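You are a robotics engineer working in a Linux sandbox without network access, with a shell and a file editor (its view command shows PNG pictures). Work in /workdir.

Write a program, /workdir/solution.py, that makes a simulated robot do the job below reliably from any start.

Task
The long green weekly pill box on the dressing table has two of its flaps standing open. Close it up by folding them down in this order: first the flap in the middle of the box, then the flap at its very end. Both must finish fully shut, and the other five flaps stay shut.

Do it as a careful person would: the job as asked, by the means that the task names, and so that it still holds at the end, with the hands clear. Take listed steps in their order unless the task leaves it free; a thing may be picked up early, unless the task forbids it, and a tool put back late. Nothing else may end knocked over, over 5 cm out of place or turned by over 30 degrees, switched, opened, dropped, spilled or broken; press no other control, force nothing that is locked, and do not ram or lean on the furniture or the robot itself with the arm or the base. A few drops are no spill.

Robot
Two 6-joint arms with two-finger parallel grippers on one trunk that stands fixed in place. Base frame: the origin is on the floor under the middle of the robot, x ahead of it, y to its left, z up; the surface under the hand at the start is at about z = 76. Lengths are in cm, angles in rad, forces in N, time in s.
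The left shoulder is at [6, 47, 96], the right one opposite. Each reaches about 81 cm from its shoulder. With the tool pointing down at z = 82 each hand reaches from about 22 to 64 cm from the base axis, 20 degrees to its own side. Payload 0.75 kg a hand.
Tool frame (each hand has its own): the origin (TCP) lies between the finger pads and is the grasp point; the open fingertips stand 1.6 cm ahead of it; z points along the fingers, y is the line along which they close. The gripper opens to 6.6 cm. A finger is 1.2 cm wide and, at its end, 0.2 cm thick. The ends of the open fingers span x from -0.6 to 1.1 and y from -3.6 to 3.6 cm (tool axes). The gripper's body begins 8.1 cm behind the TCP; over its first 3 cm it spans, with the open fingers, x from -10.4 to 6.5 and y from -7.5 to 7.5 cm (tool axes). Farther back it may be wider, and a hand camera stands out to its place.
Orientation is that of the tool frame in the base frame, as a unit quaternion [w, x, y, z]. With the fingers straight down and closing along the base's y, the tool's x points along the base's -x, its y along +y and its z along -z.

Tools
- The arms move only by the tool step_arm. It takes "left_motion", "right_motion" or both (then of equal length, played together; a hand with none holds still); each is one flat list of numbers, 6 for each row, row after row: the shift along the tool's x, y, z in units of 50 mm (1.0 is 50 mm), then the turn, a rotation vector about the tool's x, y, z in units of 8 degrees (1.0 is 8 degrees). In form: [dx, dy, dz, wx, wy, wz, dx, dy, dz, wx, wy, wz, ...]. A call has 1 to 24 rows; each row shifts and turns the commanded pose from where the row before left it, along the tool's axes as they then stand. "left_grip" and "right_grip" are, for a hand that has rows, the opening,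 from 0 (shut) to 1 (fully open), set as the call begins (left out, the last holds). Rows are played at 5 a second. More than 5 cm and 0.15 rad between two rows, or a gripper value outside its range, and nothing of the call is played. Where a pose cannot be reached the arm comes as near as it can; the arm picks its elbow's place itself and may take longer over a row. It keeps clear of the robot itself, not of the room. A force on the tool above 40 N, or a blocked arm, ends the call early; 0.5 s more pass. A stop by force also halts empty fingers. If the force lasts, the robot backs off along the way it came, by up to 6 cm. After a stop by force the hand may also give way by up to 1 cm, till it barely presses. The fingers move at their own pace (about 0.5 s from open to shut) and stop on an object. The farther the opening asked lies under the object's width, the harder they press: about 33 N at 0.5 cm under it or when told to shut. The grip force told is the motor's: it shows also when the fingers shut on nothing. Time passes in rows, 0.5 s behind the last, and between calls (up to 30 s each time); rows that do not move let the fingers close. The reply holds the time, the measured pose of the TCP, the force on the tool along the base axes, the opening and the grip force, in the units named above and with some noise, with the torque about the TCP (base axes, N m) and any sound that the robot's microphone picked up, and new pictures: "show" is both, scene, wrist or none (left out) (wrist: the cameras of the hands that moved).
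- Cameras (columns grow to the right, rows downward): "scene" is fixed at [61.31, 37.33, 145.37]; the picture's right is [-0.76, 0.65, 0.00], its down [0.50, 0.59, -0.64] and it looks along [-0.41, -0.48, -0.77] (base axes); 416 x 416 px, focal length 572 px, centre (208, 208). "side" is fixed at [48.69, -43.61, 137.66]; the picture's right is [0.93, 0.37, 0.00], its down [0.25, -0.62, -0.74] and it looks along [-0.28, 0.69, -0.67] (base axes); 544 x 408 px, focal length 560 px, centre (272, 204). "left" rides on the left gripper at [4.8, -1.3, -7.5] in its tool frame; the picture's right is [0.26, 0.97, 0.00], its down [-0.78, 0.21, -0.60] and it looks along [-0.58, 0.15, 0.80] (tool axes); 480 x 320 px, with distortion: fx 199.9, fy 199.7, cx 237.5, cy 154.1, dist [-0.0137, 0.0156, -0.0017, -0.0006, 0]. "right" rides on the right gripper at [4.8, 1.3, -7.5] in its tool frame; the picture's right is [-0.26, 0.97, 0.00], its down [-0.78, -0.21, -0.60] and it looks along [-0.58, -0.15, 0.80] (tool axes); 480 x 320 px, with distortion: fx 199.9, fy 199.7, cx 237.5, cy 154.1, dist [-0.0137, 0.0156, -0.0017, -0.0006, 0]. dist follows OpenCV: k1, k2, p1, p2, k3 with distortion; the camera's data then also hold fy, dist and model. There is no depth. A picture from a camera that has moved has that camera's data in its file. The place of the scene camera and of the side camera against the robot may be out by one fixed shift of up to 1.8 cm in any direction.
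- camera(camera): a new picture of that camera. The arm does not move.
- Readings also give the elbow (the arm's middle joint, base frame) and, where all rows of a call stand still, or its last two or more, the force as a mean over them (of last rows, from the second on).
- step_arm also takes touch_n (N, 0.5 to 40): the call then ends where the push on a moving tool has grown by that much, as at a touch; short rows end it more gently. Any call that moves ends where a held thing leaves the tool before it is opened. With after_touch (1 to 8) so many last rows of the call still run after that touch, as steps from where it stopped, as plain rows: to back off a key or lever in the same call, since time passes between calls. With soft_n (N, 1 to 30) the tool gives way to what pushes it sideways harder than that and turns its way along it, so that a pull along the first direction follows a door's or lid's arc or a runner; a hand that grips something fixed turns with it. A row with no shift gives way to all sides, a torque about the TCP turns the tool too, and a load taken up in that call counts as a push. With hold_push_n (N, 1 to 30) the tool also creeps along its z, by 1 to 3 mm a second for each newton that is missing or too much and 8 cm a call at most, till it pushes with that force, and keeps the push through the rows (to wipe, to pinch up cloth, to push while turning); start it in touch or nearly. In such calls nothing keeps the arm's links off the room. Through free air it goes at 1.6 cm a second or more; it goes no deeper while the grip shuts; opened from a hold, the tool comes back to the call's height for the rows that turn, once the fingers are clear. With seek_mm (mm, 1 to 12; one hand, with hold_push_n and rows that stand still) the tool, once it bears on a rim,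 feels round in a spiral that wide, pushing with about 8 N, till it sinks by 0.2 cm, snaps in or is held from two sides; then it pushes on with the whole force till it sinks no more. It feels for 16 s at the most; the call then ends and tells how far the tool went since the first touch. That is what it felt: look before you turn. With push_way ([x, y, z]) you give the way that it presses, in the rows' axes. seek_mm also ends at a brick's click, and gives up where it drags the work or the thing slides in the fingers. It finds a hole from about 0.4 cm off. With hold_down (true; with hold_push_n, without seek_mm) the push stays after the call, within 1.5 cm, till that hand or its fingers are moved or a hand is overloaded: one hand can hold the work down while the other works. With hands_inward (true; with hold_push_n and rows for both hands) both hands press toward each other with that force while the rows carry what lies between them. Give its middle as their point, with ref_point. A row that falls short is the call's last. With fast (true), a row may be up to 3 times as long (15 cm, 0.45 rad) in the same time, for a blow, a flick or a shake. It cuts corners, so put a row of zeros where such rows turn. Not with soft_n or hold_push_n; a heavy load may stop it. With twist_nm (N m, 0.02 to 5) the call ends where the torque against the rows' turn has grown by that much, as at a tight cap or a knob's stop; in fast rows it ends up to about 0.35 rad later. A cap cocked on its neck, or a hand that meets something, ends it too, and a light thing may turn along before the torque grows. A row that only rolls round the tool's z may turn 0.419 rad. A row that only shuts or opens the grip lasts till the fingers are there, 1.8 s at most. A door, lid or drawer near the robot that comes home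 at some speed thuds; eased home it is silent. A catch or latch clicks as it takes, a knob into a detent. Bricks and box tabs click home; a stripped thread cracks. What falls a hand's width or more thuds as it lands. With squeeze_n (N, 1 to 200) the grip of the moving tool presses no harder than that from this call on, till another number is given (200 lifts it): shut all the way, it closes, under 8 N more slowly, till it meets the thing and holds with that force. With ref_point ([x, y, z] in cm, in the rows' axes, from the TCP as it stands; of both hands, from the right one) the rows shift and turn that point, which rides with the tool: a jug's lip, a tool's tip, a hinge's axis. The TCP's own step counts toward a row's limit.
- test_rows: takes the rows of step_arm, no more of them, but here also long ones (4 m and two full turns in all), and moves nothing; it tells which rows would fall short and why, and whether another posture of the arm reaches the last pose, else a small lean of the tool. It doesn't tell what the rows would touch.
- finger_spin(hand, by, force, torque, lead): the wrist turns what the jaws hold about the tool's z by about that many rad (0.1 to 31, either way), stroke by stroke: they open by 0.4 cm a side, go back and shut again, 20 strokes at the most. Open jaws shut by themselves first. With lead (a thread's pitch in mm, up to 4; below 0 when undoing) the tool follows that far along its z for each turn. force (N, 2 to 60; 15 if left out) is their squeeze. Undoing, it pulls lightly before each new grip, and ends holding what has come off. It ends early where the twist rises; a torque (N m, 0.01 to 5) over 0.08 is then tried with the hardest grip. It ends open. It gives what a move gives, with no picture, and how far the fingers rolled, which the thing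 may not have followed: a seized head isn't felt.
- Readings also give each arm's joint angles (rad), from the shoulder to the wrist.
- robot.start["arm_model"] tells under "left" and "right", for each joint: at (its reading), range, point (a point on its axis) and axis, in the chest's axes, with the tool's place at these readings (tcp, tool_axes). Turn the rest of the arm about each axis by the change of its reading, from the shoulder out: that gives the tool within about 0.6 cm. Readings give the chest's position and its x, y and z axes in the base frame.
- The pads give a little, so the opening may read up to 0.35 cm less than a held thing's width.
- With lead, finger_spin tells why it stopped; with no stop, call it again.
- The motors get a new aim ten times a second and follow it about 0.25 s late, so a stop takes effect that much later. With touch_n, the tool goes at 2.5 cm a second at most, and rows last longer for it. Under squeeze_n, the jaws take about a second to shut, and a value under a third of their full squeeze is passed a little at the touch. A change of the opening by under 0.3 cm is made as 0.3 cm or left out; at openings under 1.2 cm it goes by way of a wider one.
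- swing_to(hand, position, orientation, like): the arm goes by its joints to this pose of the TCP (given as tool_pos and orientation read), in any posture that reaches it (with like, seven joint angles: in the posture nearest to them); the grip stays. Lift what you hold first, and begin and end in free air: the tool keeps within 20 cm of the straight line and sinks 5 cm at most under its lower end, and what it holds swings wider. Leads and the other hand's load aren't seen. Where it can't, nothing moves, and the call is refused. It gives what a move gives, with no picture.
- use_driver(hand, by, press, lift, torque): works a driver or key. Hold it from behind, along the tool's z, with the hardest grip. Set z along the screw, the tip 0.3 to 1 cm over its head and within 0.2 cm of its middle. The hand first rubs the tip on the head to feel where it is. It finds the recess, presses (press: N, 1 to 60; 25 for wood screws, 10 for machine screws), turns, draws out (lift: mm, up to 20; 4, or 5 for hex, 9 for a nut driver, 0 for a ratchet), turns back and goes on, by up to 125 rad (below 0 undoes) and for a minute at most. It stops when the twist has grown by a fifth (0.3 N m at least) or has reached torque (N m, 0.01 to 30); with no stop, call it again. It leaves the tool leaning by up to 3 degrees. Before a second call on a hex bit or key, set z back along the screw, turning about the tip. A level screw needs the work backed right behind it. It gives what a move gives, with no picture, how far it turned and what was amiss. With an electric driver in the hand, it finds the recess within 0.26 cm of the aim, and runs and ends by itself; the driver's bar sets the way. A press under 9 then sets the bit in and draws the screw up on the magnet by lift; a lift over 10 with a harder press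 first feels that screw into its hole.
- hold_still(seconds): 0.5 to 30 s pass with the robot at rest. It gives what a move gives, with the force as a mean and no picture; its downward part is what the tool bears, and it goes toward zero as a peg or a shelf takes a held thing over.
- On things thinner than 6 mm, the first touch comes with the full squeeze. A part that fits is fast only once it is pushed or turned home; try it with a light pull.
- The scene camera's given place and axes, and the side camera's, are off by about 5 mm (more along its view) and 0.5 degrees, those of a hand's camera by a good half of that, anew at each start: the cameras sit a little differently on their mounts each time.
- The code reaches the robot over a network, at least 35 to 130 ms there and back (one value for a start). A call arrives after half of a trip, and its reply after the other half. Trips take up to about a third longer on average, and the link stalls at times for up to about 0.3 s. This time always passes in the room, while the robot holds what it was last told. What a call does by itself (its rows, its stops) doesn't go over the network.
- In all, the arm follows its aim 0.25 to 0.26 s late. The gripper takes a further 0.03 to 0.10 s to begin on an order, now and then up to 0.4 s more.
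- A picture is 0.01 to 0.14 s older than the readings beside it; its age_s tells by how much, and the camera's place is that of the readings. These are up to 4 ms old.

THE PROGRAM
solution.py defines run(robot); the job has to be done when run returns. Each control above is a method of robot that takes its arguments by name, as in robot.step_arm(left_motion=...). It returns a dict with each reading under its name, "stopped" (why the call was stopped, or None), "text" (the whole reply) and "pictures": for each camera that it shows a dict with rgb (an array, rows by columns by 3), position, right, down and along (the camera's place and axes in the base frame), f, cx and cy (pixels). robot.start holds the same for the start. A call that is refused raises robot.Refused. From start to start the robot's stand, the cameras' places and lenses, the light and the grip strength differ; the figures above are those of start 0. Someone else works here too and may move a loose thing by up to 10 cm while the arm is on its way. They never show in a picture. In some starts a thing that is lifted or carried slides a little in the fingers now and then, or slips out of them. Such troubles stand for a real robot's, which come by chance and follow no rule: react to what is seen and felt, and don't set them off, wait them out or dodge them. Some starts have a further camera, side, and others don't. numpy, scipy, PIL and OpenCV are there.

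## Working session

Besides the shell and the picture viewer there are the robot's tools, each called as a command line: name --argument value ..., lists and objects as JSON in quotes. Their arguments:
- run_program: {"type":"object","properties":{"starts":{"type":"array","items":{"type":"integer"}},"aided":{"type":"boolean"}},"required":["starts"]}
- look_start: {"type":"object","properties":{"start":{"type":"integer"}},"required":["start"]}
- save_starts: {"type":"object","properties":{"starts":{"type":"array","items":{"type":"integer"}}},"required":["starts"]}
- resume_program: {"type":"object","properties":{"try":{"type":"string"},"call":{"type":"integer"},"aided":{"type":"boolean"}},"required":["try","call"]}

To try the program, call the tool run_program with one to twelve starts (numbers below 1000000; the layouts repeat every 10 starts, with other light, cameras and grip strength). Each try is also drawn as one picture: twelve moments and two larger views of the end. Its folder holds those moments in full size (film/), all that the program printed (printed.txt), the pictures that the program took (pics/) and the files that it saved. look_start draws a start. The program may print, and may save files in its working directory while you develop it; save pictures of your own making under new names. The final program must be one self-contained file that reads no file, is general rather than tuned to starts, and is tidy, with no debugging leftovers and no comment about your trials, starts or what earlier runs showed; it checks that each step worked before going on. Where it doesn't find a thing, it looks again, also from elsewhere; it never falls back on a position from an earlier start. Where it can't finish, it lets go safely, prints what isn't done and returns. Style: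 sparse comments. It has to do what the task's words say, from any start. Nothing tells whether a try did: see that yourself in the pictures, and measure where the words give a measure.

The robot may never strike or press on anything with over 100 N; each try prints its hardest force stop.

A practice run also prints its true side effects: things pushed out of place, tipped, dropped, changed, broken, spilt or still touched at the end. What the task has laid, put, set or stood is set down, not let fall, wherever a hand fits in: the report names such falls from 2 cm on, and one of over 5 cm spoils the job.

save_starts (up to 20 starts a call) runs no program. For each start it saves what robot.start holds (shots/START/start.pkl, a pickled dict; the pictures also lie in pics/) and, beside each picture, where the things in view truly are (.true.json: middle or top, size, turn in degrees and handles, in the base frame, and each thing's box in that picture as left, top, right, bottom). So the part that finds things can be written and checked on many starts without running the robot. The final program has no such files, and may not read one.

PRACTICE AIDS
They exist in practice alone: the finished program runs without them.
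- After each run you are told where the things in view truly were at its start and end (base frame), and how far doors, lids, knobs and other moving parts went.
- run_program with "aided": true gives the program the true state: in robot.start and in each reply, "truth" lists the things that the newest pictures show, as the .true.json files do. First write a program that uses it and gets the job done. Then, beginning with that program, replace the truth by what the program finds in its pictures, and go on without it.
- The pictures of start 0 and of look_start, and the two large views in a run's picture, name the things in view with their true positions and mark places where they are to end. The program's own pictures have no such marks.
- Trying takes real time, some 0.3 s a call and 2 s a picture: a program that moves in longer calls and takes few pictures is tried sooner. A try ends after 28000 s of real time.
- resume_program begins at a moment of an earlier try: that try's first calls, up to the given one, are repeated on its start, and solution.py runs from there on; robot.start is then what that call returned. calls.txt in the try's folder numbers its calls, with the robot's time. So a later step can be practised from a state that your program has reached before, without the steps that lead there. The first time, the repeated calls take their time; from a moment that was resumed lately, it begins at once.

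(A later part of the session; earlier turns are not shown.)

run_program --starts '[26,27,28,29,30,31,32,33,34,35]'

```text
start 26: the program ran to its end; ended at 119 s after 118 calls; force stops 0; side effects: none; picture: runs/010_start26/film.png
truly, at the start (base frame, cm): spare green wednesday lid middle [43.5, -2.0, 80.7], turned to 100.0 degrees (shut 0.0, open 115.0); spare green sunday lid middle [43.5, 6.9, 80.7], turned to 100.0 degrees (shut 0.0, open 115.0); spare green saturday lid middle [40.7, -10.9, 78.6], turned to -0.0 degrees (shut 0.0, open 115.0); spare green friday lid middle [40.7, -8.0, 78.6], turned to -0.0 degrees (shut 0.0, open 115.0); spare green thursday lid middle [40.7, -5.0, 78.6], turned to -0.0 degrees (shut 0.0, open 115.0); hair roller middle [49.0, -13.0, 79.1], turned 180.0 degrees; makeup sponge middle [49.0, 24.0, 77.4]; spare green tuesday lid middle [40.7, 1.0, 78.6], turned to -0.0 degrees (shut 0.0, open 115.0); pill organizer middle [41.0, -2.0, 77.2], turned -90.0 degrees; spare green monday lid middle [40.7, 3.9, 78.6], turned to -0.0 degrees (shut 0.0, open 115.0); hair brush middle [44.0, 45.0, 77.0], turned -100.0 degrees; flat iron jaw middle [65.9, 24.7, 81.6], turned to 12.0 degrees (shut 12.0, open 0.0); eye shadow lid middle [48.9, 10.0, 77.5], turned to -0.0 degrees (shut 0.0, open 115.0); eye shadow middle [49.0, 10.0, 76.5], turned -90.0 degrees; remover pot lid middle [58.0, -21.9, 79.4], turned to -0.0 degrees (shut 0.0, open 150.0); remover pad pot middle [58.0, -22.0, 77.5], turned 180.0 degrees
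truly, at the end (base frame, cm): spare green wednesday lid middle [40.7, -2.2, 78.6], turned to -0.0 degrees (shut 0.0, open 115.0); spare green sunday lid middle [40.8, 6.7, 78.6], turned to -0.0 degrees (shut 0.0, open 115.0); hair brush middle [44.0, 45.0, 77.0], turned -100.0 degrees; makeup sponge middle [49.0, 24.0, 77.4]; spare green saturday lid middle [40.7, -11.1, 78.6], turned to -0.0 degrees (shut 0.0, open 115.0); wax pot middle [50.0, -39.0, 79.5], turned 180.0 degrees; spare green friday lid middle [40.7, -8.1, 78.6], turned to -0.0 degrees (shut 0.0, open 115.0); hair roller middle [49.0, -13.0, 79.1], turned 180.0 degrees; spare green thursday lid middle [40.7, -5.2, 78.6], turned to -0.0 degrees (shut 0.0, open 115.0); remover pot lid middle [58.0, -21.9, 79.4], turned to -0.0 degrees (shut 0.0, open 150.0); eye shadow lid middle [48.9, 10.0, 77.5], turned to -0.0 degrees (shut 0.0, open 115.0); spare green monday lid middle [40.7, 3.7, 78.6], turned to -0.0 degrees (shut 0.0, open 115.0); eye shadow middle [49.0, 10.0, 76.5], turned -90.0 degrees; remover pad pot middle [58.0, -22.0, 77.5], turned 180.0 degrees; pill organizer middle [41.0, -2.2, 77.2], turned -90.0 degrees; spare green tuesday lid middle [40.7, 0.8, 78.6], turned to -0.0 degrees (shut 0.0, open 115.0)
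truly, parts that move: spare green wednesday lid turns from 0 (shut) to 115 (open) degrees: 100 at the start, -0 to 100 on the way, -0 at the end; spare green sunday lid turns from 0 (shut) to 115 (open) degrees: 100 at the start, -0 to 100.1 on the way, -0 at the end; spare green saturday lid turns from 0 (shut) to 115 (open) degrees: -0 at the start, -0 to -0 on the way, -0 at the end; spare green friday lid turns from 0 (shut) to 115 (open) degrees: -0 at the start, -0 to -0 on the way, -0 at the end; spare green thursday lid turns from 0 (shut) to 115 (open) degrees: -0 at the start, -0 to -0 on the way, -0 at the end; spare green tuesday lid turns from 0 (shut) to 115 (open) degrees: -0 at the start, -0 to -0 on the way, -0 at the end; spare green monday lid turns from 0 (shut) to 115 (open) degrees: -0 at the start, -0 to -0 on the way, -0 at the end; flat iron jaw turns from 12 (shut) to 0 (open) degrees: 12 at the start, 12 to 12 on the way, 12 at the end
Both flaps are shut: the middle one first, then the end one.

start 27: the program ran to its end; ended at 100 s after 109 calls; force stops 0; side effects: none; picture: runs/010_start27/film.png
truly, at the start (base frame, cm): spare green wednesday lid middle [38.5, -12.0, 80.7], turned to 100.0 degrees (shut 0.0, open 115.0); spare green sunday lid middle [38.5, -3.1, 80.7], turned to 100.0 degrees (shut 0.0, open 115.0); spare green monday lid middle [35.7, -6.1, 78.6], turned to -0.0 degrees (shut 0.0, open 115.0); eye shadow lid middle [43.9, 0.0, 77.5], turned to -0.0 degrees (shut 0.0, open 115.0); spare green tuesday lid middle [35.7, -9.0, 78.6], turned to -0.0 degrees (shut 0.0, open 115.0); spare green saturday lid middle [35.7, -20.9, 78.6], turned to -0.0 degrees (shut 0.0, open 115.0);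 eye shadow middle [44.0, 0.0, 76.5], turned -90.0 degrees; spare green friday lid middle [35.7, -18.0, 78.6], turned to -0.0 degrees (shut 0.0, open 115.0); spare green thursday lid middle [35.7, -15.0, 78.6], turned to -0.0 degrees (shut 0.0, open 115.0); makeup sponge middle [44.0, 14.0, 77.4]; hair roller middle [44.0, -23.0, 79.1], turned 180.0 degrees; pill organizer middle [36.0, -12.0, 77.2], turned -90.0 degrees; remover pot lid middle [53.0, -31.9, 79.4], turned to -0.0 degrees (shut 0.0, open 150.0); remover pad pot middle [53.0, -32.0, 77.5], turned 180.0 degrees; flat iron jaw middle [60.9, 14.7, 81.6], turned to 12.0 degrees (shut 12.0, open 0.0); roller case button middle [60.0, -22.0, 80.3], slid to -0.0 (shut 0.0, open 0.3)
truly, at the end (base frame, cm): spare green wednesday lid middle [35.8, -12.2, 78.6], turned to -0.0 degrees (shut 0.0, open 115.0); spare green sunday lid middle [35.7, -3.3, 78.6], turned to -0.0 degrees (shut 0.0, open 115.0); spare green saturday lid middle [35.8, -21.1, 78.6], turned to -0.0 degrees (shut 0.0, open 115.0); hair brush middle [39.0, 35.0, 77.0], turned -100.0 degrees; spare green friday lid middle [35.8, -18.1, 78.6], turned to -0.0 degrees (shut 0.0, open 115.0); hair roller middle [44.0, -23.0, 79.1], turned 180.0 degrees; spare green thursday lid middle [35.8, -15.1, 78.6], turned to -0.0 degrees (shut 0.0, open 115.0); pill organizer middle [36.1, -12.2, 77.2], turned -90.0 degrees; spare green tuesday lid middle [35.8, -9.2, 78.6], turned to -0.0 degrees (shut 0.0, open 115.0); remover pot lid middle [53.0, -31.9, 79.4], turned to -0.0 degrees (shut 0.0, open 150.0); makeup sponge middle [44.0, 14.0, 77.4]; remover pad pot middle [53.0, -32.0, 77.5], turned 180.0 degrees; spare green monday lid middle [35.8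, -6.2, 78.6], turned to -0.0 degrees (shut 0.0, open 115.0); wax pot middle [45.0, -49.0, 79.5], turned 180.0 degrees; roller case button middle [60.0, -22.0, 80.3], slid to -0.0 (shut 0.0, open 0.3); flat iron jaw middle [60.9, 14.7, 81.6], turned to 12.0 degrees (shut 12.0, open 0.0)
truly, parts that move: spare green wednesday lid turns from 0 (shut) to 115 (open) degrees: 100 at the start, -0 to 100 on the way, -0 at the end; spare green sunday lid turns from 0 (shut) to 115 (open) degrees: 100 at the start, -0 to 100.1 on the way, -0 at the end; spare green monday lid turns from 0 (shut) to 115 (open) degrees: -0 at the start, -0 to -0 on the way, -0 at the end; eye shadow lid turns from 0 (shut) to 115 (open) degrees: -0 at the start, -0 to -0 on the way, -0 at the end; spare green tuesday lid turns from 0 (shut) to 115 (open) degrees: -0 at the start, -0 to -0 on the way, -0 at the end; spare green saturday lid turns from 0 (shut) to 115 (open) degrees: -0 at the start, -0 to -0 on the way, -0 at the end; spare green friday lid turns from 0 (shut) to 115 (open) degrees: -0 at the start, -0 to -0 on the way, -0 at the end; spare green thursday lid turns from 0 (shut) to 115 (open) degrees: -0 at the start, -0 to -0 on the way, -0 at the end
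Both flaps are shut: the middle one first, then the end one.

start 28: the program ran to its end; ended at 111 s after 105 calls; force stops 1, the hardest at 40 N; side effects: none; picture: runs/010_start28/film.png
truly, at the start (base frame, cm): spare green wednesday lid middle [38.5, -7.0, 80.7], turned to 100.0 degrees (shut 0.0, open 115.0); spare green sunday lid middle [38.5, 1.9, 80.7], turned to 100.0 degrees (shut 0.0, open 115.0); hair roller middle [44.0, -18.0, 79.1], turned 180.0 degrees; spare green monday lid middle [35.7, -1.1, 78.6], turned to -0.0 degrees (shut 0.0, open 115.0); eye shadow lid middle [43.9, 5.0, 77.5], turned to -0.0 degrees (shut 0.0, open 115.0); spare green saturday lid middle [35.7, -15.9, 78.6], turned to -0.0 degrees (shut 0.0, open 115.0); remover pot lid middle [53.0, -26.9, 79.4], turned to -0.0 degrees (shut 0.0, open 150.0); spare green tuesday lid middle [35.7, -4.0, 78.6], turned to -0.0 degrees (shut 0.0, open 115.0); eye shadow middle [44.0, 5.0, 76.5], turned -90.0 degrees; makeup sponge middle [44.0, 19.0, 77.4]; spare green friday lid middle [35.7, -13.0, 78.6], turned to -0.0 degrees (shut 0.0, open 115.0); remover pad pot middle [53.0, -27.0, 77.5], turned 180.0 degrees; spare green thursday lid middle [35.7, -10.0, 78.6], turned to -0.0 degrees (shut 0.0, open 115.0); pill organizer middle [36.0, -7.0, 77.2], turned -90.0 degrees; roller case button middle [60.0, -17.0, 80.3], slid to -0.0 (shut 0.0, open 0.3); wax pot middle [45.0, -44.0, 79.5], turned 180.0 degrees
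truly, at the end (base frame, cm): spare green wednesday lid middle [35.7, -7.1, 78.6], turned to -0.0 degrees (shut 0.0, open 115.0); spare green sunday lid middle [35.7, 1.8, 78.6], turned to -0.0 degrees (shut 0.0, open 115.0); hair brush middle [39.0, 40.0, 77.0], turned -100.0 degrees; spare green saturday lid middle [35.7, -16.0, 78.6], turned to -0.0 degrees (shut 0.0, open 115.0); hair roller middle [44.0, -18.0, 79.1], turned 180.0 degrees; spare green friday lid middle [35.7, -13.0, 78.6], turned to -0.0 degrees (shut 0.0, open 115.0); makeup sponge middle [44.0, 19.0, 77.4]; wax pot middle [45.0, -44.0, 79.5], turned 180.0 degrees; spare green thursday lid middle [35.7, -10.1, 78.6], turned to -0.0 degrees (shut 0.0, open 115.0); remover pot lid middle [53.0, -26.9, 79.4], turned to -0.0 degrees (shut 0.0, open 150.0); remover pad pot middle [53.0, -27.0, 77.5], turned 180.0 degrees; pill organizer middle [36.0, -7.1, 77.2], turned -90.0 degrees; spare green tuesday lid middle [35.7, -4.1, 78.6], turned to -0.0 degrees (shut 0.0, open 115.0); wax warmer dial middle [58.5, -38.0, 80.0], turned to 0.0 degrees (shut 0.0, open 120.0); eye shadow lid middle [43.9, 5.0, 77.5], turned to -0.0 degrees (shut 0.0, open 115.0); spare green monday lid middle [35.7, -1.2, 78.6], turned to -0.0 degrees (shut 0.0, open 115.0)
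truly, parts that move: spare green wednesday lid turns from 0 (shut) to 115 (open) degrees: 100 at the start, -0 to 100 on the way, -0 at the end; spare green sunday lid turns from 0 (shut) to 115 (open) degrees: 100 at the start, -0 to 100.3 on the way, -0 at the end; spare green monday lid turns from 0 (shut) to 115 (open) degrees: -0 at the start, -0 to -0 on the way, -0 at the end; eye shadow lid turns from 0 (shut) to 115 (open) degrees: -0 at the start, -0 to -0 on the way, -0 at the end; spare green saturday lid turns from 0 (shut) to 115 (open) degrees: -0 at the start, -0 to -0 on the way, -0 at the end; remover pot lid turns from 0 (shut) to 150 (open) degrees: -0 at the start, -0 to -0 on the way, -0 at the end; spare green tuesday lid turns from 0 (shut) to 115 (open) degrees: -0 at the start, -0 to -0 on the way, -0 at the end; spare green friday lid turns from 0 (shut) to 115 (open) degrees: -0 at the start, -0 to -0 on the way, -0 at the end
Both flaps are shut: the middle one first, then the end one.

start 29: the program ran to its end; ended at 100 s after 105 calls; force stops 0; side effects: none; picture: runs/010_start29/film.png
truly, at the start (base frame, cm): spare green wednesday lid middle [38.5, -12.0, 80.7], turned to 100.0 degrees (shut 0.0, open 115.0); spare green sunday lid middle [38.5, -3.1, 80.7], turned to 100.0 degrees (shut 0.0, open 115.0); spare green saturday lid middle [35.7, -20.9, 78.6], turned to -0.0 degrees (shut 0.0, open 115.0); spare green friday lid middle [35.7, -18.0, 78.6], turned to -0.0 degrees (shut 0.0, open 115.0); hair roller middle [44.0, -23.0, 79.1], turned 180.0 degrees; spare green thursday lid middle [35.7, -15.0, 78.6], turned to -0.0 degrees (shut 0.0, open 115.0); makeup sponge middle [44.0, 14.0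, 77.4]; spare green monday lid middle [35.7, -6.1, 78.6], turned to -0.0 degrees (shut 0.0, open 115.0); eye shadow lid middle [43.9, 0.0, 77.5], turned to -0.0 degrees (shut 0.0, open 115.0); spare green tuesday lid middle [35.7, -9.0, 78.6], turned to -0.0 degrees (shut 0.0, open 115.0); eye shadow middle [44.0, 0.0, 76.5], turned -90.0 degrees; pill organizer middle [36.0, -12.0, 77.2], turned -90.0 degrees; remover pot lid middle [53.0, -31.9, 79.4], turned to -0.0 degrees (shut 0.0, open 150.0); remover pad pot middle [53.0, -32.0, 77.5], turned 180.0 degrees; hair brush middle [39.0, 35.0, 77.0], turned -100.0 degrees; flat iron jaw middle [60.9, 14.7, 81.6], turned to 12.0 degrees (shut 12.0, open 0.0)
truly, at the end (base frame, cm): spare green wednesday lid middle [35.4, -12.6, 78.6], turned to -0.0 degrees (shut 0.0, open 115.0); spare green sunday lid middle [35.3, -3.7, 78.6], turned to -0.0 degrees (shut 0.0, open 115.0); spare green saturday lid middle [35.6, -21.5, 78.6], turned to -0.0 degrees (shut 0.0, open 115.0); spare green friday lid middle [35.5, -18.5, 78.6], turned to -0.0 degrees (shut 0.0, open 115.0); hair brush middle [39.0, 35.0, 77.0], turned -100.0 degrees; hair roller middle [44.0, -23.0, 79.1], turned 180.0 degrees; spare green thursday lid middle [35.5, -15.5, 78.6], turned to -0.0 degrees (shut 0.0, open 115.0); pill organizer middle [35.7, -12.6, 77.2], turned -89.0 degrees; spare green tuesday lid middle [35.4, -9.6, 78.6], turned to -0.0 degrees (shut 0.0, open 115.0); remover pot lid middle [53.0, -31.9, 79.4], turned to -0.0 degrees (shut 0.0, open 150.0); makeup sponge middle [44.0, 14.0, 77.4]; spare green monday lid middle [35.3, -6.6, 78.6], turned to -0.0 degrees (shut 0.0, open 115.0); remover pad pot middle [53.0, -32.0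, 77.5], turned 180.0 degrees; wax pot middle [45.0, -49.0, 79.5], turned 180.0 degrees; roller case button middle [60.0, -22.0, 80.3], slid to -0.0 (shut 0.0, open 0.3); wax warmer dial middle [58.5, -43.0, 80.0], turned to 0.0 degrees (shut 0.0, open 120.0)
truly, parts that move: spare green wednesday lid turns from 0 (shut) to 115 (open) degrees: 100 at the start, -0 to 100 on the way, -0 at the end; spare green sunday lid turns from 0 (shut) to 115 (open) degrees: 100 at the start, -0 to 100.1 on the way, -0 at the end; spare green saturday lid turns from 0 (shut) to 115 (open) degrees: -0 at the start, -0 to -0 on the way, -0 at the end; spare green friday lid turns from 0 (shut) to 115 (open) degrees: -0 at the start, -0 to -0 on the way, -0 at the end; spare green thursday lid turns from 0 (shut) to 115 (open) degrees: -0 at the start, -0 to -0 on the way, -0 at the end; spare green monday lid turns from 0 (shut) to 115 (open) degrees: -0 at the start, -0 to -0 on the way, -0 at the end; eye shadow lid turns from 0 (shut) to 115 (open) degrees: -0 at the start, -0 to -0 on the way, -0 at the end; spare green tuesday lid turns from 0 (shut) to 115 (open) degrees: -0 at the start, -0 to -0 on the way, -0 at the end
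Both flaps are shut: the middle one first, then the end one.

start 30: the program ran to its end; ended at 107 s after 104 calls; force stops 0; side effects: none; picture: runs/010_start30/film.png
truly, at the start (base frame, cm): spare green wednesday lid middle [43.5, -2.0, 80.7], turned to 100.0 degrees (shut 0.0, open 115.0); spare green sunday lid middle [43.5, 6.9, 80.7], turned to 100.0 degrees (shut 0.0, open 115.0); makeup sponge middle [49.0, 24.0, 77.4]; spare green saturday lid middle [40.7, -10.9, 78.6], turned to -0.0 degrees (shut 0.0, open 115.0); spare green friday lid middle [40.7, -7.9, 78.6], turned to -0.0 degrees (shut 0.0, open 115.0); hair roller middle [49.0, -13.0, 79.1], turned -180.0 degrees; spare green thursday lid middle [40.7, -5.0, 78.6], turned to -0.0 degrees (shut 0.0, open 115.0); eye shadow lid middle [48.9, 10.0, 77.5], turned to -0.0 degrees (shut 0.0, open 115.0); eye shadow middle [49.0, 10.0, 76.5], turned -90.0 degrees; pill organizer middle [41.0, -2.0, 77.2], turned -90.0 degrees; spare green tuesday lid middle [40.7, 1.0, 78.6], turned to -0.0 degrees (shut 0.0, open 115.0); spare green monday lid middle [40.7, 3.9, 78.6], turned to -0.0 degrees (shut 0.0, open 115.0); hair brush middle [44.0, 45.0, 77.0], turned -100.0 degrees; flat iron jaw middle [65.9, 24.7, 81.6], turned to 12.0 degrees (shut 12.0, open 0.0); remover pot lid middle [58.0, -21.9, 79.4], turned to -0.0 degrees (shut 0.0, open 150.0); remover pad pot middle [58.0, -22.0, 77.5], turned -180.0 degrees
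truly, at the end (base frame, cm): spare green wednesday lid middle [40.5, -2.2, 78.6], turned to -0.0 degrees (shut 0.0, open 115.0); spare green sunday lid middle [40.5, 6.7, 78.6], turned to -0.0 degrees (shut 0.0, open 115.0); hair brush middle [44.0, 45.0, 77.0], turned -100.0 degrees; makeup sponge middle [49.0, 24.0, 77.4]; spare green saturday lid middle [40.5, -11.1, 78.6], turned to -0.0 degrees (shut 0.0, open 115.0); spare green friday lid middle [40.5, -8.1, 78.6], turned to -0.0 degrees (shut 0.0, open 115.0); hair roller middle [49.0, -13.0, 79.1], turned -180.0 degrees; spare green thursday lid middle [40.5, -5.2, 78.6], turned to -0.0 degrees (shut 0.0, open 115.0); eye shadow lid middle [48.9, 10.0, 77.5], turned to -0.0 degrees (shut 0.0, open 115.0); spare green monday lid middle [40.5, 3.7, 78.6], turned to -0.0 degrees (shut 0.0, open 115.0); eye shadow middle [49.0, 10.0, 76.5], turned -90.0 degrees; spare green tuesday lid middle [40.5, 0.8, 78.6], turned to -0.0 degrees (shut 0.0, open 115.0); pill organizer middle [40.8, -2.2, 77.2], turned -90.0 degrees; flat iron jaw middle [65.9, 24.7, 81.6], turned to 12.0 degrees (shut 12.0, open 0.0); roller case button middle [65.0, -12.0, 80.3], slid to -0.0 (shut 0.0, open 0.3); gel nail strip middle [49.0, -63.0, 76.4], turned -180.0 degrees
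truly, parts that move: spare green wednesday lid turns from 0 (shut) to 115 (open) degrees: 100 at the start, -0 to 100 on the way, -0 at the end; spare green sunday lid turns from 0 (shut) to 115 (open) degrees: 100 at the start, -0 to 100.1 on the way, -0 at the end; spare green saturday lid turns from 0 (shut) to 115 (open) degrees: -0 at the start, -0 to -0 on the way, -0 at the end; spare green friday lid turns from 0 (shut) to 115 (open) degrees: -0 at the start, -0 to -0 on the way, -0 at the end; spare green thursday lid turns from 0 (shut) to 115 (open) degrees: -0 at the start, -0 to -0 on the way, -0 at the end; eye shadow lid turns from 0 (shut) to 115 (open) degrees: -0 at the start, -0 to -0 on the way, -0 at the end; spare green tuesday lid turns from 0 (shut) to 115 (open) degrees: -0 at the start, -0 to -0 on the way, -0 at the end; spare green monday lid turns from 0 (shut) to 115 (open) degrees: -0 at the start, -0 to -0 on the way, -0 at the end
Both flaps are shut: the middle one first, then the end one.

start 31: the program ran to its end; ended at 108 s after 112 calls; force stops 0; side effects: none; picture: runs/010_start31/film.png
truly, at the start (base frame, cm): spare green wednesday lid middle [38.5, -12.0, 80.7], turned to 100.0 degrees (shut 0.0, open 115.0); spare green sunday lid middle [38.5, -3.1, 80.7], turned to 100.0 degrees (shut 0.0, open 115.0); makeup sponge middle [44.0, 14.0, 77.4]; eye shadow lid middle [43.9, 0.0, 77.5], turned to -0.0 degrees (shut 0.0, open 115.0); spare green monday lid middle [35.7, -6.1, 78.6], turned to -0.0 degrees (shut 0.0, open 115.0); hair roller middle [44.0, -23.0, 79.1], turned 180.0 degrees; remover pot lid middle [53.0, -31.9, 79.4], turned to -0.0 degrees (shut 0.0, open 150.0); eye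 shadow middle [44.0, 0.0, 76.5], turned -90.0 degrees; spare green tuesday lid middle [35.7, -9.0, 78.6], turned to -0.0 degrees (shut 0.0, open 115.0); remover pad pot middle [53.0, -32.0, 77.5], turned 180.0 degrees; spare green saturday lid middle [35.7, -20.9, 78.6], turned to -0.0 degrees (shut 0.0, open 115.0); roller case button middle [60.0, -22.0, 80.3], slid to -0.0 (shut 0.0, open 0.3); spare green friday lid middle [35.7, -18.0, 78.6], turned to -0.0 degrees (shut 0.0, open 115.0); pill organizer middle [36.0, -12.0, 77.2], turned -90.0 degrees; wax warmer dial middle [58.5, -43.0, 80.0], turned to 0.0 degrees (shut 0.0, open 120.0); spare green thursday lid middle [35.7, -15.0, 78.6], turned to -0.0 degrees (shut 0.0, open 115.0)
truly, at the end (base frame, cm): spare green wednesday lid middle [35.7, -12.1, 78.6], turned to -0.0 degrees (shut 0.0, open 115.0); spare green sunday lid middle [35.7, -3.2, 78.6], turned to -0.0 degrees (shut 0.0, open 115.0); spare green saturday lid middle [35.7, -21.0, 78.6], turned to -0.0 degrees (shut 0.0, open 115.0); hair brush middle [39.0, 35.0, 77.0], turned -100.0 degrees; spare green friday lid middle [35.7, -18.0, 78.6], turned to -0.0 degrees (shut 0.0, open 115.0); hair roller middle [44.0, -23.0, 79.1], turned 180.0 degrees; spare green thursday lid middle [35.7, -15.1, 78.6], turned to -0.0 degrees (shut 0.0, open 115.0); pill organizer middle [36.0, -12.1, 77.2], turned -90.0 degrees; spare green tuesday lid middle [35.7, -9.1, 78.6], turned to -0.0 degrees (shut 0.0, open 115.0); remover pot lid middle [53.0, -31.9, 79.4], turned to -0.0 degrees (shut 0.0, open 150.0); makeup sponge middle [44.0, 14.0, 77.4]; remover pad pot middle [53.0, -32.0, 77.5], turned 180.0 degrees; spare green monday lid middle [35.7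, -6.2, 78.6], turned to -0.0 degrees (shut 0.0, open 115.0); wax pot middle [45.0, -49.0, 79.5], turned 180.0 degrees; flat iron jaw middle [60.9, 14.7, 81.6], turned to 12.0 degrees (shut 12.0, open 0.0); eye shadow lid middle [43.9, 0.0, 77.5], turned to -0.0 degrees (shut 0.0, open 115.0)
truly, parts that move: spare green wednesday lid turns from 0 (shut) to 115 (open) degrees: 100 at the start, -0 to 100 on the way, -0 at the end; spare green sunday lid turns from 0 (shut) to 115 (open) degrees: 100 at the start, -0 to 100.1 on the way, -0 at the end; eye shadow lid turns from 0 (shut) to 115 (open) degrees: -0 at the start, -0 to -0 on the way, -0 at the end; spare green monday lid turns from 0 (shut) to 115 (open) degrees: -0 at the start, -0 to -0 on the way, -0 at the end; remover pot lid turns from 0 (shut) to 150 (open) degrees: -0 at the start, -0 to -0 on the way, -0 at the end; spare green tuesday lid turns from 0 (shut) to 115 (open) degrees: -0 at the start, -0 to -0 on the way, -0 at the end; spare green saturday lid turns from 0 (shut) to 115 (open) degrees: -0 at the start, -0 to -0 on the way, -0 at the end; roller case button slides from 0 (shut) to 3 (open) mm: -0 at the start, -0 to -0 on the way, -0 at the end
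Both flaps are shut: the middle one first, then the end one.

start 32: the program ran to its end; ended at 113 s after 115 calls; force stops 0; side effects: none; picture: runs/010_start32/film.png
truly, at the start (base frame, cm): spare green wednesday lid middle [38.5, -7.0, 80.7], turned to 100.0 degrees (shut 0.0, open 115.0); spare green sunday lid middle [38.5, 1.9, 80.7], turned to 100.0 degrees (shut 0.0, open 115.0); spare green monday lid middle [35.7, -1.1, 78.6], turned to -0.0 degrees (shut 0.0, open 115.0); eye shadow lid middle [43.9, 5.0, 77.5], turned to -0.0 degrees (shut 0.0, open 115.0); makeup sponge middle [44.0, 19.0, 77.4]; eye shadow middle [44.0, 5.0, 76.5], turned -90.0 degrees; spare green tuesday lid middle [35.7, -4.0, 78.6], turned to -0.0 degrees (shut 0.0, open 115.0); spare green saturday lid middle [35.7, -15.9, 78.6], turned to -0.0 degrees (shut 0.0, open 115.0); spare green friday lid middle [35.7, -13.0, 78.6], turned to -0.0 degrees (shut 0.0, open 115.0); spare green thursday lid middle [35.7, -10.0, 78.6], turned to -0.0 degrees (shut 0.0, open 115.0); pill organizer middle [36.0, -7.0, 77.2], turned -90.0 degrees; hair roller middle [44.0, -18.0, 79.1], turned 180.0 degrees; flat iron jaw middle [60.9, 19.7, 81.6], turned to 12.0 degrees (shut 12.0, open 0.0); hair brush middle [39.0, 40.0, 77.0], turned -100.0 degrees; remover pot lid middle [53.0, -26.9, 79.4], turned to -0.0 degrees (shut 0.0, open 150.0); remover pad pot middle [53.0, -27.0, 77.5], turned 180.0 degrees
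truly, at the end (base frame, cm): spare green wednesday lid middle [35.9, -7.0, 78.6], turned to -0.0 degrees (shut 0.0, open 115.0); spare green sunday lid middle [35.9, 1.9, 78.6], turned to -0.0 degrees (shut 0.0, open 115.0); spare green saturday lid middle [35.8, -15.9, 78.6], turned to -0.0 degrees (shut 0.0, open 115.0); hair roller middle [44.0, -18.0, 79.1], turned 180.0 degrees; spare green friday lid middle [35.8, -12.9, 78.6], turned to -0.0 degrees (shut 0.0, open 115.0); makeup sponge middle [44.0, 19.0, 77.4]; wax pot middle [45.0, -44.0, 79.5], turned 180.0 degrees; spare green thursday lid middle [35.9, -10.0, 78.6], turned to -0.0 degrees (shut 0.0, open 115.0); remover pot lid middle [53.0, -26.9, 79.4], turned to -0.0 degrees (shut 0.0, open 150.0); remover pad pot middle [53.0, -27.0, 77.5], turned 180.0 degrees; pill organizer middle [36.2, -7.0, 77.2], turned -90.0 degrees; spare green tuesday lid middle [35.9, -4.0, 78.6], turned to -0.0 degrees (shut 0.0, open 115.0); eye shadow lid middle [43.9, 5.0, 77.5], turned to -0.0 degrees (shut 0.0, open 115.0); spare green monday lid middle [35.9, -1.1, 78.6], turned to -0.0 degrees (shut 0.0, open 115.0); eye shadow middle [44.0, 5.0, 76.5], turned -90.0 degrees; flat iron jaw middle [60.9, 19.7, 81.6], turned to 12.0 degrees (shut 12.0, open 0.0)
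truly, parts that move: spare green wednesday lid turns from 0 (shut) to 115 (open) degrees: 100 at the start, -0 to 100 on the way, -0 at the end; spare green sunday lid turns from 0 (shut) to 115 (open) degrees: 100 at the start, -0 to 100.1 on the way, -0 at the end; spare green monday lid turns from 0 (shut) to 115 (open) degrees: -0 at the start, -0 to -0 on the way, -0 at the end; eye shadow lid turns from 0 (shut) to 115 (open) degrees: -0 at the start, -0 to -0 on the way, -0 at the end; spare green tuesday lid turns from 0 (shut) to 115 (open) degrees: -0 at the start, -0 to -0 on the way, -0 at the end; spare green saturday lid turns from 0 (shut) to 115 (open) degrees: -0 at the start, -0 to -0 on the way, -0 at the end; spare green friday lid turns from 0 (shut) to 115 (open) degrees: -0 at the start, -0 to -0 on the way, -0 at the end; spare green thursday lid turns from 0 (shut) to 115 (open) degrees: -0 at the start, -0 to -0 on the way, -0 at the end
Both flaps are shut: the middle one first, then the end one.

start 33: the program ran to its end; ended at 119 s after 119 calls; force stops 0; side effects: none; picture: runs/010_start33/film.png
truly, at the start (base frame, cm): spare green wednesday lid middle [43.5, -2.0, 80.7], turned to 100.0 degrees (shut 0.0, open 115.0); spare green sunday lid middle [43.5, 6.9, 80.7], turned to 100.0 degrees (shut 0.0, open 115.0); makeup sponge middle [49.0, 24.0, 77.4]; spare green saturday lid middle [40.7, -10.9, 78.6], turned to -0.0 degrees (shut 0.0, open 115.0); spare green friday lid middle [40.7, -8.0, 78.6], turned to -0.0 degrees (shut 0.0, open 115.0); spare green thursday lid middle [40.7, -5.0, 78.6], turned to -0.0 degrees (shut 0.0, open 115.0); spare green monday lid middle [40.7, 3.9, 78.6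], turned to -0.0 degrees (shut 0.0, open 115.0); eye shadow lid middle [48.9, 10.0, 77.5], turned to -0.0 degrees (shut 0.0, open 115.0); eye shadow middle [49.0, 10.0, 76.5], turned -90.0 degrees; hair roller middle [49.0, -13.0, 79.1], turned 180.0 degrees; spare green tuesday lid middle [40.7, 1.0, 78.6], turned to -0.0 degrees (shut 0.0, open 115.0); pill organizer middle [41.0, -2.0, 77.2], turned -90.0 degrees; hair brush middle [44.0, 45.0, 77.0], turned -100.0 degrees; flat iron jaw middle [65.9, 24.7, 81.6], turned to 12.0 degrees (shut 12.0, open 0.0); remover pot lid middle [58.0, -21.9, 79.4], turned to -0.0 degrees (shut 0.0, open 150.0); remover pad pot middle [58.0, -22.0, 77.5], turned 180.0 degrees
truly, at the end (base frame, cm): spare green wednesday lid middle [40.9, -2.1, 78.6], turned to -0.0 degrees (shut 0.0, open 115.0); spare green sunday lid middle [40.9, 6.8, 78.6], turned to -0.0 degrees (shut 0.0, open 115.0); hair brush middle [44.0, 45.0, 77.0], turned -100.0 degrees; makeup sponge middle [49.0, 24.0, 77.4]; wax pot middle [50.0, -39.0, 79.5], turned 180.0 degrees; spare green saturday lid middle [40.8, -11.0, 78.6], turned to -0.0 degrees (shut 0.0, open 115.0); spare green friday lid middle [40.9, -8.1, 78.6], turned to -0.0 degrees (shut 0.0, open 115.0); hair roller middle [49.0, -13.0, 79.1], turned 180.0 degrees; spare green thursday lid middle [40.9, -5.1, 78.6], turned to -0.0 degrees (shut 0.0, open 115.0); remover pot lid middle [58.0, -21.9, 79.4], turned to -0.0 degrees (shut 0.0, open 150.0); eye shadow lid middle [48.9, 10.0, 77.5], turned to -0.0 degrees (shut 0.0, open 115.0); spare green monday lid middle [40.9, 3.8, 78.6], turned to -0.0 degrees (shut 0.0, open 115.0); eye shadow middle [49.0, 10.0, 76.5], turned -90.0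 degrees; remover pad pot middle [58.0, -22.0, 77.5], turned 180.0 degrees; pill organizer middle [41.2, -2.1, 77.2], turned -90.0 degrees; spare green tuesday lid middle [40.9, 0.8, 78.6], turned to -0.0 degrees (shut 0.0, open 115.0)
truly, parts that move: spare green wednesday lid turns from 0 (shut) to 115 (open) degrees: 100 at the start, -0 to 100 on the way, -0 at the end; spare green sunday lid turns from 0 (shut) to 115 (open) degrees: 100 at the start, -0 to 100.1 on the way, -0 at the end; spare green saturday lid turns from 0 (shut) to 115 (open) degrees: -0 at the start, -0 to -0 on the way, -0 at the end; spare green friday lid turns from 0 (shut) to 115 (open) degrees: -0 at the start, -0 to -0 on the way, -0 at the end; spare green thursday lid turns from 0 (shut) to 115 (open) degrees: -0 at the start, -0 to -0 on the way, -0 at the end; spare green monday lid turns from 0 (shut) to 115 (open) degrees: -0 at the start, -0 to -0 on the way, -0 at the end; eye shadow lid turns from 0 (shut) to 115 (open) degrees: -0 at the start, -0 to -0 on the way, -0 at the end; spare green tuesday lid turns from 0 (shut) to 115 (open) degrees: -0 at the start, -0 to -0 on the way, -0 at the end
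Both flaps are shut: the middle one first, then the end one.

start 34: the program ran to its end; ended at 107 s after 110 calls; force stops 0; side effects: none; picture: runs/010_start34/film.png
truly, at the start (base frame, cm): spare green wednesday lid middle [38.5, -12.0, 80.7], turned to 100.0 degrees (shut 0.0, open 115.0); spare green sunday lid middle [38.5, -3.1, 80.7], turned to 100.0 degrees (shut 0.0, open 115.0); remover pot lid middle [53.0, -31.9, 79.4], turned to -0.0 degrees (shut 0.0, open 150.0); hair roller middle [44.0, -23.0, 79.1], turned -180.0 degrees; remover pad pot middle [53.0, -32.0, 77.5], turned -180.0 degrees; spare green saturday lid middle [35.7, -20.9, 78.6], turned to -0.0 degrees (shut 0.0, open 115.0); spare green friday lid middle [35.7, -17.9, 78.6], turned to -0.0 degrees (shut 0.0, open 115.0); wax warmer dial middle [58.5, -43.0, 80.0], turned to 0.0 degrees (shut 0.0, open 120.0); wax pot middle [45.0, -49.0, 79.5], turned -180.0 degrees; spare green monday lid middle [35.7, -6.1, 78.6], turned to -0.0 degrees (shut 0.0, open 115.0); roller case button middle [60.0, -22.0, 80.3], slid to -0.0 (shut 0.0, open 0.3); eye shadow lid middle [43.9, 0.0, 77.5], turned to -0.0 degrees (shut 0.0, open 115.0); spare green thursday lid middle [35.7, -15.0, 78.6], turned to -0.0 degrees (shut 0.0, open 115.0); spare green tuesday lid middle [35.7, -9.0, 78.6], turned to -0.0 degrees (shut 0.0, open 115.0); eye shadow middle [44.0, 0.0, 76.5], turned -90.0 degrees; makeup sponge middle [44.0, 14.0, 77.4]
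truly, at the end (base frame, cm): spare green wednesday lid middle [35.8, -12.0, 78.6], turned to -0.0 degrees (shut 0.0, open 115.0); spare green sunday lid middle [35.9, -3.1, 78.6], turned to -0.0 degrees (shut 0.0, open 115.0); spare green saturday lid middle [35.8, -20.9, 78.6], turned to -0.0 degrees (shut 0.0, open 115.0); hair brush middle [39.0, 35.0, 77.0], turned -100.0 degrees; spare green friday lid middle [35.8, -17.9, 78.6], turned to -0.0 degrees (shut 0.0, open 115.0); hair roller middle [44.0, -23.0, 79.1], turned -180.0 degrees; spare green thursday lid middle [35.8, -15.0, 78.6], turned to -0.0 degrees (shut 0.0, open 115.0); pill organizer middle [36.1, -12.0, 77.2], turned -90.0 degrees; remover pot lid middle [53.0, -31.9, 79.4], turned to -0.0 degrees (shut 0.0, open 150.0); spare green tuesday lid middle [35.8, -9.0, 78.6], turned to -0.0 degrees (shut 0.0, open 115.0); makeup sponge middle [44.0, 14.0, 77.4]; remover pad pot middle [53.0, -32.0, 77.5], turned -180.0 degrees; wax pot middle [45.0, -49.0, 79.5], turned -180.0 degrees; spare green monday lid middle [35.8, -6.1, 78.6], turned to -0.0 degrees (shut 0.0, open 115.0); flat iron jaw middle [60.9, 14.7, 81.6], turned to 12.0 degrees (shut 12.0, open 0.0); eye shadow lid middle [43.9, 0.0, 77.5], turned to -0.0 degrees (shut 0.0, open 115.0)
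truly, parts that move: spare green wednesday lid turns from 0 (shut) to 115 (open) degrees: 100 at the start, -0 to 100 on the way, -0 at the end; spare green sunday lid turns from 0 (shut) to 115 (open) degrees: 100 at the start, -0 to 100.1 on the way, -0 at the end; remover pot lid turns from 0 (shut) to 150 (open) degrees: -0 at the start, -0 to -0 on the way, -0 at the end; spare green saturday lid turns from 0 (shut) to 115 (open) degrees: -0 at the start, -0 to -0 on the way, -0 at the end; spare green friday lid turns from 0 (shut) to 115 (open) degrees: -0 at the start, -0 to -0 on the way, -0 at the end; wax warmer dial turns from 0 (shut) to 120 (open) degrees: 0 at the start, 0 to 0 on the way, 0 at the end; spare green monday lid turns from 0 (shut) to 115 (open) degrees: -0 at the start, -0 to -0 on the way, -0 at the end; roller case button slides from 0 (shut) to 3 (open) mm: -0 at the start, -0 to -0 on the way, -0 at the end
Both flaps are shut: the middle one first, then the end one.

start 35: the program ran to its end; ended at 106 s after 104 calls; force stops 0; side effects: none; picture: runs/010_start35/film.png
truly, at the start (base frame, cm): spare green wednesday lid middle [38.5, -7.0, 80.7], turned to 100.0 degrees (shut 0.0, open 115.0); spare green sunday lid middle [38.5, 1.9, 80.7], turned to 100.0 degrees (shut 0.0, open 115.0); spare green saturday lid middle [35.7, -15.9, 78.6], turned to -0.0 degrees (shut 0.0, open 115.0); hair roller middle [44.0, -18.0, 79.1], turned 180.0 degrees; spare green friday lid middle [35.7, -13.0, 78.6], turned to -0.0 degrees (shut 0.0, open 115.0); spare green thursday lid middle [35.7, -10.0, 78.6], turned to -0.0 degrees (shut 0.0, open 115.0); pill organizer middle [36.0, -7.0, 77.2], turned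 -90.0 degrees; spare green tuesday lid middle [35.7, -4.0, 78.6], turned to -0.0 degrees (shut 0.0, open 115.0); remover pot lid middle [53.0, -26.9, 79.4], turned to -0.0 degrees (shut 0.0, open 150.0); spare green monday lid middle [35.7, -1.1, 78.6], turned to -0.0 degrees (shut 0.0, open 115.0); remover pad pot middle [53.0, -27.0, 77.5], turned 180.0 degrees; makeup sponge middle [44.0, 19.0, 77.4]; roller case button middle [60.0, -17.0, 80.3], slid to -0.0 (shut 0.0, open 0.3); eye shadow lid middle [43.9, 5.0, 77.5], turned to -0.0 degrees (shut 0.0, open 115.0); eye shadow middle [44.0, 5.0, 76.5], turned -90.0 degrees; wax pot middle [45.0, -44.0, 79.5], turned 180.0 degrees
truly, at the end (base frame, cm): spare green wednesday lid middle [35.7, -6.9, 78.6], turned to -0.0 degrees (shut 0.0, open 115.0); spare green sunday lid middle [35.7, 2.0, 78.6], turned to -0.0 degrees (shut 0.0, open 115.0); hair brush middle [39.0, 40.0, 77.0], turned -100.0 degrees; spare green saturday lid middle [35.7, -15.8, 78.6], turned to -0.0 degrees (shut 0.0, open 115.0); hair roller middle [44.0, -18.0, 79.1], turned 180.0 degrees; spare green friday lid middle [35.7, -12.8, 78.6], turned to -0.0 degrees (shut 0.0, open 115.0); makeup sponge middle [44.0, 19.0, 77.4]; wax pot middle [45.0, -44.0, 79.5], turned 180.0 degrees; spare green thursday lid middle [35.7, -9.9, 78.6], turned to -0.0 degrees (shut 0.0, open 115.0); remover pot lid middle [53.0, -26.9, 79.4], turned to -0.0 degrees (shut 0.0, open 150.0); remover pad pot middle [53.0, -27.0, 77.5], turned 180.0 degrees; pill organizer middle [36.0, -6.9, 77.2], turned -90.0 degrees; spare green tuesday lid middle [35.7, -3.9, 78.6], turned to -0.0 degrees (shut 0.0, open 115.0); eye shadow lid middle [43.9, 5.0, 77.5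], turned to -0.0 degrees (shut 0.0, open 115.0); eye shadow middle [44.0, 5.0, 76.5], turned -90.0 degrees; flat iron jaw middle [60.9, 19.7, 81.6], turned to 12.0 degrees (shut 12.0, open 0.0)
truly, parts that move: spare green wednesday lid turns from 0 (shut) to 115 (open) degrees: 100 at the start, -0 to 100 on the way, -0 at the end; spare green sunday lid turns from 0 (shut) to 115 (open) degrees: 100 at the start, -0 to 100.1 on the way, -0 at the end; spare green saturday lid turns from 0 (shut) to 115 (open) degrees: -0 at the start, -0 to -0 on the way, -0 at the end; spare green friday lid turns from 0 (shut) to 115 (open) degrees: -0 at the start, -0 to -0 on the way, -0 at the end; spare green thursday lid turns from 0 (shut) to 115 (open) degrees: -0 at the start, -0 to -0 on the way, -0 at the end; spare green tuesday lid turns from 0 (shut) to 115 (open) degrees: -0 at the start, -0 to -0 on the way, -0 at the end; remover pot lid turns from 0 (shut) to 150 (open) degrees: -0 at the start, -0 to -0 on the way, -0 at the end; spare green monday lid turns from 0 (shut) to 115 (open) degrees: -0 at the start, -0 to -0 on the way, -0 at the end
Both flaps are shut: the middle one first, then the end one.
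```

```bash
cd /workdir && grep -B14 -A14 FAILED runs/010_start28/trace.txt | grep -v '^ fit' | cut -c1-200; for s in 26 27 28 29 30 31 32 33 34 35; do echo "$s surveys $(grep -c SURVEY runs/010_start$s/trace.txt) $(grep -E '^CHK' runs/010_start$s/trace.txt | cut -c5-20 | tr '\n' '|') minq $(grep -E '^FIT' runs/010_start$s/trace.txt | cut -c6-9 | sort | head -1) clicks $(grep click runs/010_start$s/trace.txt | sed 's/.*\[\(.*\)\] .*/\1/' | tr '\n' '|')"; done
```

```text
  mv r 26.6 [35.69 -6.96 81.03] [ 0.07 -0.32 -1.22] [13. 17. -5.]   
  mv r 27.4 [35.3  -6.87 80.8 ] [ 0.06 -0.29 -1.25] [12. 17. -4.]   
  mv r 28.2 [34.98 -6.91 80.51] [ 0.11 -0.31 -1.28] [13. 16. -4.]   
  mv r 29.0 [34.59 -6.84 80.22] [ 0.13 -0.27 -1.28] [12. 17. -5.]   
  mv r 30.2 [34.23 -6.93 79.89] [ 0.13 -0.33 -1.27] [12. 15. -5.]   
FIT q0.92 a105 [37.8 -7.  78.3 -1.6 -1.3 -0.1] [ 0.  16.3 99.5] [-3.53 -0.01  1.63]
  mv r 31.6 [34.28 -6.81 79.87] [ 0.15 -0.21 -0.79] [ 9. 12. -3.]   
  mv r 32.8 [34.42 -6.64 79.87] [ 0.27 -0.04 -0.3 ] [ 7. 10.  0.]   
  mv r 34.0 [34.44 -6.58 79.76] [0.28 0.11 0.09] [6. 8. 2.]   
  mv r 35.2 [34.47 -6.55 79.61] [0.3  0.3  0.44] [4. 6. 4.]   
  mv r 36.4 [34.44 -6.7  79.27] [0.28 0.32 0.6 ] [3. 5. 5.]   
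  mv r 37.6 [34.55 -6.63 79.05] [0.39 0.43 0.88] [2. 4. 8.]   
  mv r 38.8 [34.63 -6.61 79.  ] [0.5  0.56 1.18] [ 3.  5. 12.]   
  mv r 40.0 [34.62 -6.6  78.84] [0.57 0.71 1.38] [ 3.  6. 14.]   
  mv r 41.0 [34.68 -6.51 78.85] [0. 0. 0.] [-1.  1. 29.] FAILED stopped in row 3 (right hand): the force on the tool passed its limit at 40 N (the readings are from after the stop); the commanded pose
  mv r 41.8 [34.68 -6.52 78.85] [ 0.   -0.01  0.  ] [3. 3. 1.]   
  mv r 42.6 [34.63 -6.6  78.79] [ 0.07  0.15 -0.41] [11. 16. -1.]   
  mv r 43.4 [34.39 -6.9  78.81] [-0.08 -0.   -0.74] [11. 14. -2.]   
  mv r 44.2 [34.32 -7.   78.83] [-0.16 -0.1  -1.07] [ 9. 14. -7.]   
  mv r 45.0 [34.24 -7.15 79.01] [-0.23 -0.25 -1.24] [ 7. 12. -8.]   
  mv r 45.8 [34.16 -7.33 79.1 ] [-0.4  -0.51 -1.51] [-0. -0. -8.]   
  mv r 46.6 [34.28 -7.14 79.51] [-0.45 -0.56 -1.44] [-3. -3. -8.]   
  mv r 47.8 [34.56 -6.77 80.24] [-0.36 -0.41 -1.28] [-3. -3. -7.]   
FIT q0.94 a113 [37.7 -7.2 78.3 -1.7 -1.3 -0.3] [ 0.  -0.4 99.8] [-3.17  0.31  1.97]
SURVEY 6
  mv r 49.6 [34.66 -6.7  86.21] [-0.25 -0.33 -1.69] [ -2.  -2. -10.]   
  mv r 52.4 [ 30.24 -29.98  98.63] [ 0.24  0.02 -0.37] [11.  8.  2.]   
  mv l 55.4 [35.01  3.45 91.29] [0.04 0.5  0.15] [-10.  16.  -4.]   
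26 surveys 3 d0.22 q0.94 a74 |d0.15 q0.93 a32 | minq 0.92 clicks 11. 13. 20.| 5. -8. 16.|
27 surveys 3 d0.06 q0.93 a61 |d0.07 q0.94 a101| minq 0.93 clicks  2.  6. 20.| 3.  6. 12.|
28 surveys 3 d0.17 q0.95 a80 |d0.21 q0.94 a37 | minq 0.92 clicks -1.  1. 29.|  4. -13.  22.|
29 surveys 3 d0.09 q0.94 a67 |d0.09 q0.94 a93 | minq 0.94 clicks  3.  3. 14.| 7. 11. 20.|
30 surveys 3 d0.07 q0.94 a64 |d0.16 q0.94 a35 | minq 0.92 clicks  9. 12. 14.| 8. -9. 11.|
31 surveys 3 d0.16 q0.94 a64 |d0.08 q0.94 a98 | minq 0.94 clicks  7.  6. 19.| 9. 16. 22.|
32 surveys 3 d0.13 q0.94 a71 |d0.23 q0.91 a31 | minq 0.94 clicks  6. 10. 16.|  7. -15.  14.|
33 surveys 3 d0.09 q0.95 a64 |d0.18 q0.95 a37 | minq 0.93 clicks  7. 12. 19.|  7. -10.  15.|
34 surveys 3 d0.10 q0.95 a80 |d0.14 q0.95 a109| minq 0.93 clicks  5.  6. 20.| 7. 11. 15.|
35 surveys 3 d0.15 q0.96 a75 |d0.22 q0.98 a38 | minq 0.93 clicks  5.  9. 17.| 5. -9. 12.|
```

```bash
cd /workdir && grep FAILED runs/010_start28/trace.txt; for s in 26 27 29 31 34; do echo == $s; grep -B2 -A2 click runs/010_start$s/trace.txt | cut -c1-100; done
```

```text
  mv r 41.0 [34.68 -6.51 78.85] [0. 0. 0.] [-1.  1. 29.] FAILED stopped in row 3 (right hand): the force on the tool passed its limit at 40 N (the readings are from after the stop); the commanded pose is now the measured one click
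== 26
  mv r 44.9 [39.96 -2.33 78.77] [1.29 1.48 3.05] [12. 14. 17.]   
  mv r 46.1 [39.96 -2.36 78.74] [1.39 1.6  3.37] [12. 15. 19.]   
  mv r 47.3 [39.87 -2.43 78.58] [1.4  1.67 3.56] [11. 13. 20.]   click
  mv r 48.2 [39.87 -2.42 78.58] [1.43 1.72 3.8 ] [11. 12. 23.]   
  mv r 50.6 [39.88 -2.41 78.96] [0.01 0.02 0.38] [-11. -14.   2.]   
--
  mv l 97.4 [39.72  6.25 78.69] [ 0.4  -0.28  1.18] [-1.  0. 10.]   
  mv l 98.6 [39.76  6.2  78.6 ] [ 0.5  -0.4   1.44] [ 2. -3. 13.]   
  mv l 99.7 [39.77  6.16 78.47] [ 0.62 -0.55  1.67] [ 5. -8. 16.]   click
  mv l 100.7 [39.78  6.15 78.47] [ 0.76 -0.71  1.92] [ 8. -9. 17.]   
  mv l 102.3 [39.83  6.18 78.81] [0.05 0.04 0.33] [-12.  13.   2.]   
== 27
  mv r 39.0 [ 34.62 -12.18  78.83] [0.46 0.71 1.4 ] [ 1.  2. 15.]   
  mv r 40.1 [ 34.61 -12.16  78.65] [0.51 0.91 1.58] [ 0.  2. 16.]   
  mv r 41.3 [ 34.64 -12.14  78.58] [0.6  1.12 1.86] [ 2.  6. 20.]   click
  mv r 42.2 [ 34.65 -12.13  78.57] [0.69 1.35 2.1 ] [ 4.  7. 20.]   
  mv r 44.0 [ 34.69 -12.16  78.88] [ 0.05 -0.04  0.31] [ -8. -11.   2.]   
--
  mv r 82.5 [34.68 -3.34 78.88] [0.44 0.41 1.04] [2. 2. 9.]   
  mv r 83.6 [34.69 -3.36 78.71] [0.49 0.54 1.21] [ 3.  5. 10.]   
  mv r 84.8 [34.69 -3.32 78.57] [0.55 0.7  1.42] [ 3.  6. 12.]   click
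  mv r 85.7 [34.7  -3.3  78.56] [0.62 0.89 1.66] [ 6. 10. 16.]   
  mv r 87.1 [34.75 -3.3  78.8 ] [0.04 0.   0.24] [-10. -15.   1.]   
== 29
  mv r 36.1 [ 35.38 -11.82  78.64] [0.51 0.25 0.83] [4. 4. 8.]   
  mv r 37.3 [ 35.42 -11.74  78.6 ] [0.6  0.38 1.14] [ 3.  2. 12.]   
  mv r 38.5 [ 35.42 -11.72  78.39] [0.71 0.51 1.29] [ 3.  3. 14.]   click
  mv r 39.5 [ 35.44 -11.67  78.38] [0.85 0.68 1.53] [ 4.  4. 19.]   
  mv r 40.8 [ 35.43 -11.69  78.49] [-0.01 -0.02  0.1 ] [-11. -13.   2.]   
--
  mv r 82.8 [35.36 -2.78 78.52] [0.68 0.95 1.9 ] [ 7. 12. 17.]   
  mv r 83.9 [35.33 -2.76 78.43] [0.73 1.14 2.16] [ 7. 11. 18.]   
  mv r 85.1 [35.32 -2.75 78.33] [0.79 1.33 2.41] [ 7. 11. 20.]   click
  mv r 86.0 [35.32 -2.75 78.33] [0.85 1.52 2.66] [ 8. 13. 23.]   
  mv r 88.0 [35.37 -2.79 78.37] [ 0.05 -0.04  0.04] [-12. -17.   2.]   
== 31
  mv r 39.3 [ 35.49 -11.86  78.53] [0.69 0.38 1.33] [ 2.  2. 15.]   
  mv r 40.5 [ 35.45 -11.83  78.36] [0.89 0.62 1.51] [ 5.  5. 16.]   
  mv r 41.6 [ 35.44 -11.82  78.31] [1.09 0.86 1.81] [ 7.  6. 19.]   click
  mv r 42.6 [ 35.4  -11.82  78.34] [1.26 1.1  2.09] [10. 10. 19.]   
  mv r 44.4 [ 35.34 -11.98  78.64] [-0.06 -0.17  0.3 ] [-10. -10.   2.]   
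--
  mv r 90.5 [35.43 -2.77 78.44] [1.   1.43 2.71] [ 8. 12. 21.]   
  mv r 91.7 [35.42 -2.76 78.42] [1.11 1.71 3.04] [11. 17. 22.]   
  mv r 92.8 [35.38 -2.81 78.28] [1.17 1.94 3.25] [ 9. 16. 22.]   click
  mv r 93.8 [35.36 -2.83 78.24] [1.23 2.15 3.46] [11. 19. 25.]   
  mv r 96.2 [35.43 -2.96 78.58] [ 0.07 -0.13  0.34] [-11. -15.   2.]   
== 34
  mv r 39.7 [ 34.49 -11.41  79.  ] [0.61 0.44 1.19] [ 2.  5. 15.]   
  mv r 40.9 [ 34.53 -11.36  78.9 ] [0.74 0.6  1.43] [ 3.  4. 18.]   
  mv r 42.1 [ 34.53 -11.34  78.77] [0.86 0.8  1.65] [ 5.  6. 20.]   click
  mv r 43.1 [ 34.53 -11.34  78.77] [0.99 0.99 1.9 ] [ 6.  9. 22.]   
  mv r 44.7 [ 34.57 -11.4   79.11] [ 0.04 -0.07  0.34] [-11. -11.   2.]   
--
  mv r 87.4 [34.48 -2.5  79.06] [0.67 0.27 1.21] [ 3.  4. 11.]   
  mv r 88.6 [34.43 -2.49 78.85] [0.73 0.42 1.35] [ 5.  8. 12.]   
  mv r 89.8 [34.45 -2.46 78.77] [0.83 0.58 1.62] [ 7. 11. 15.]   click
  mv r 90.8 [34.46 -2.46 78.77] [0.93 0.75 1.87] [ 8. 13. 17.]   
  mv r 92.4 [34.63 -2.66 78.96] [ 0.18 -0.21  0.2 ] [-12. -17.   2.]   
```

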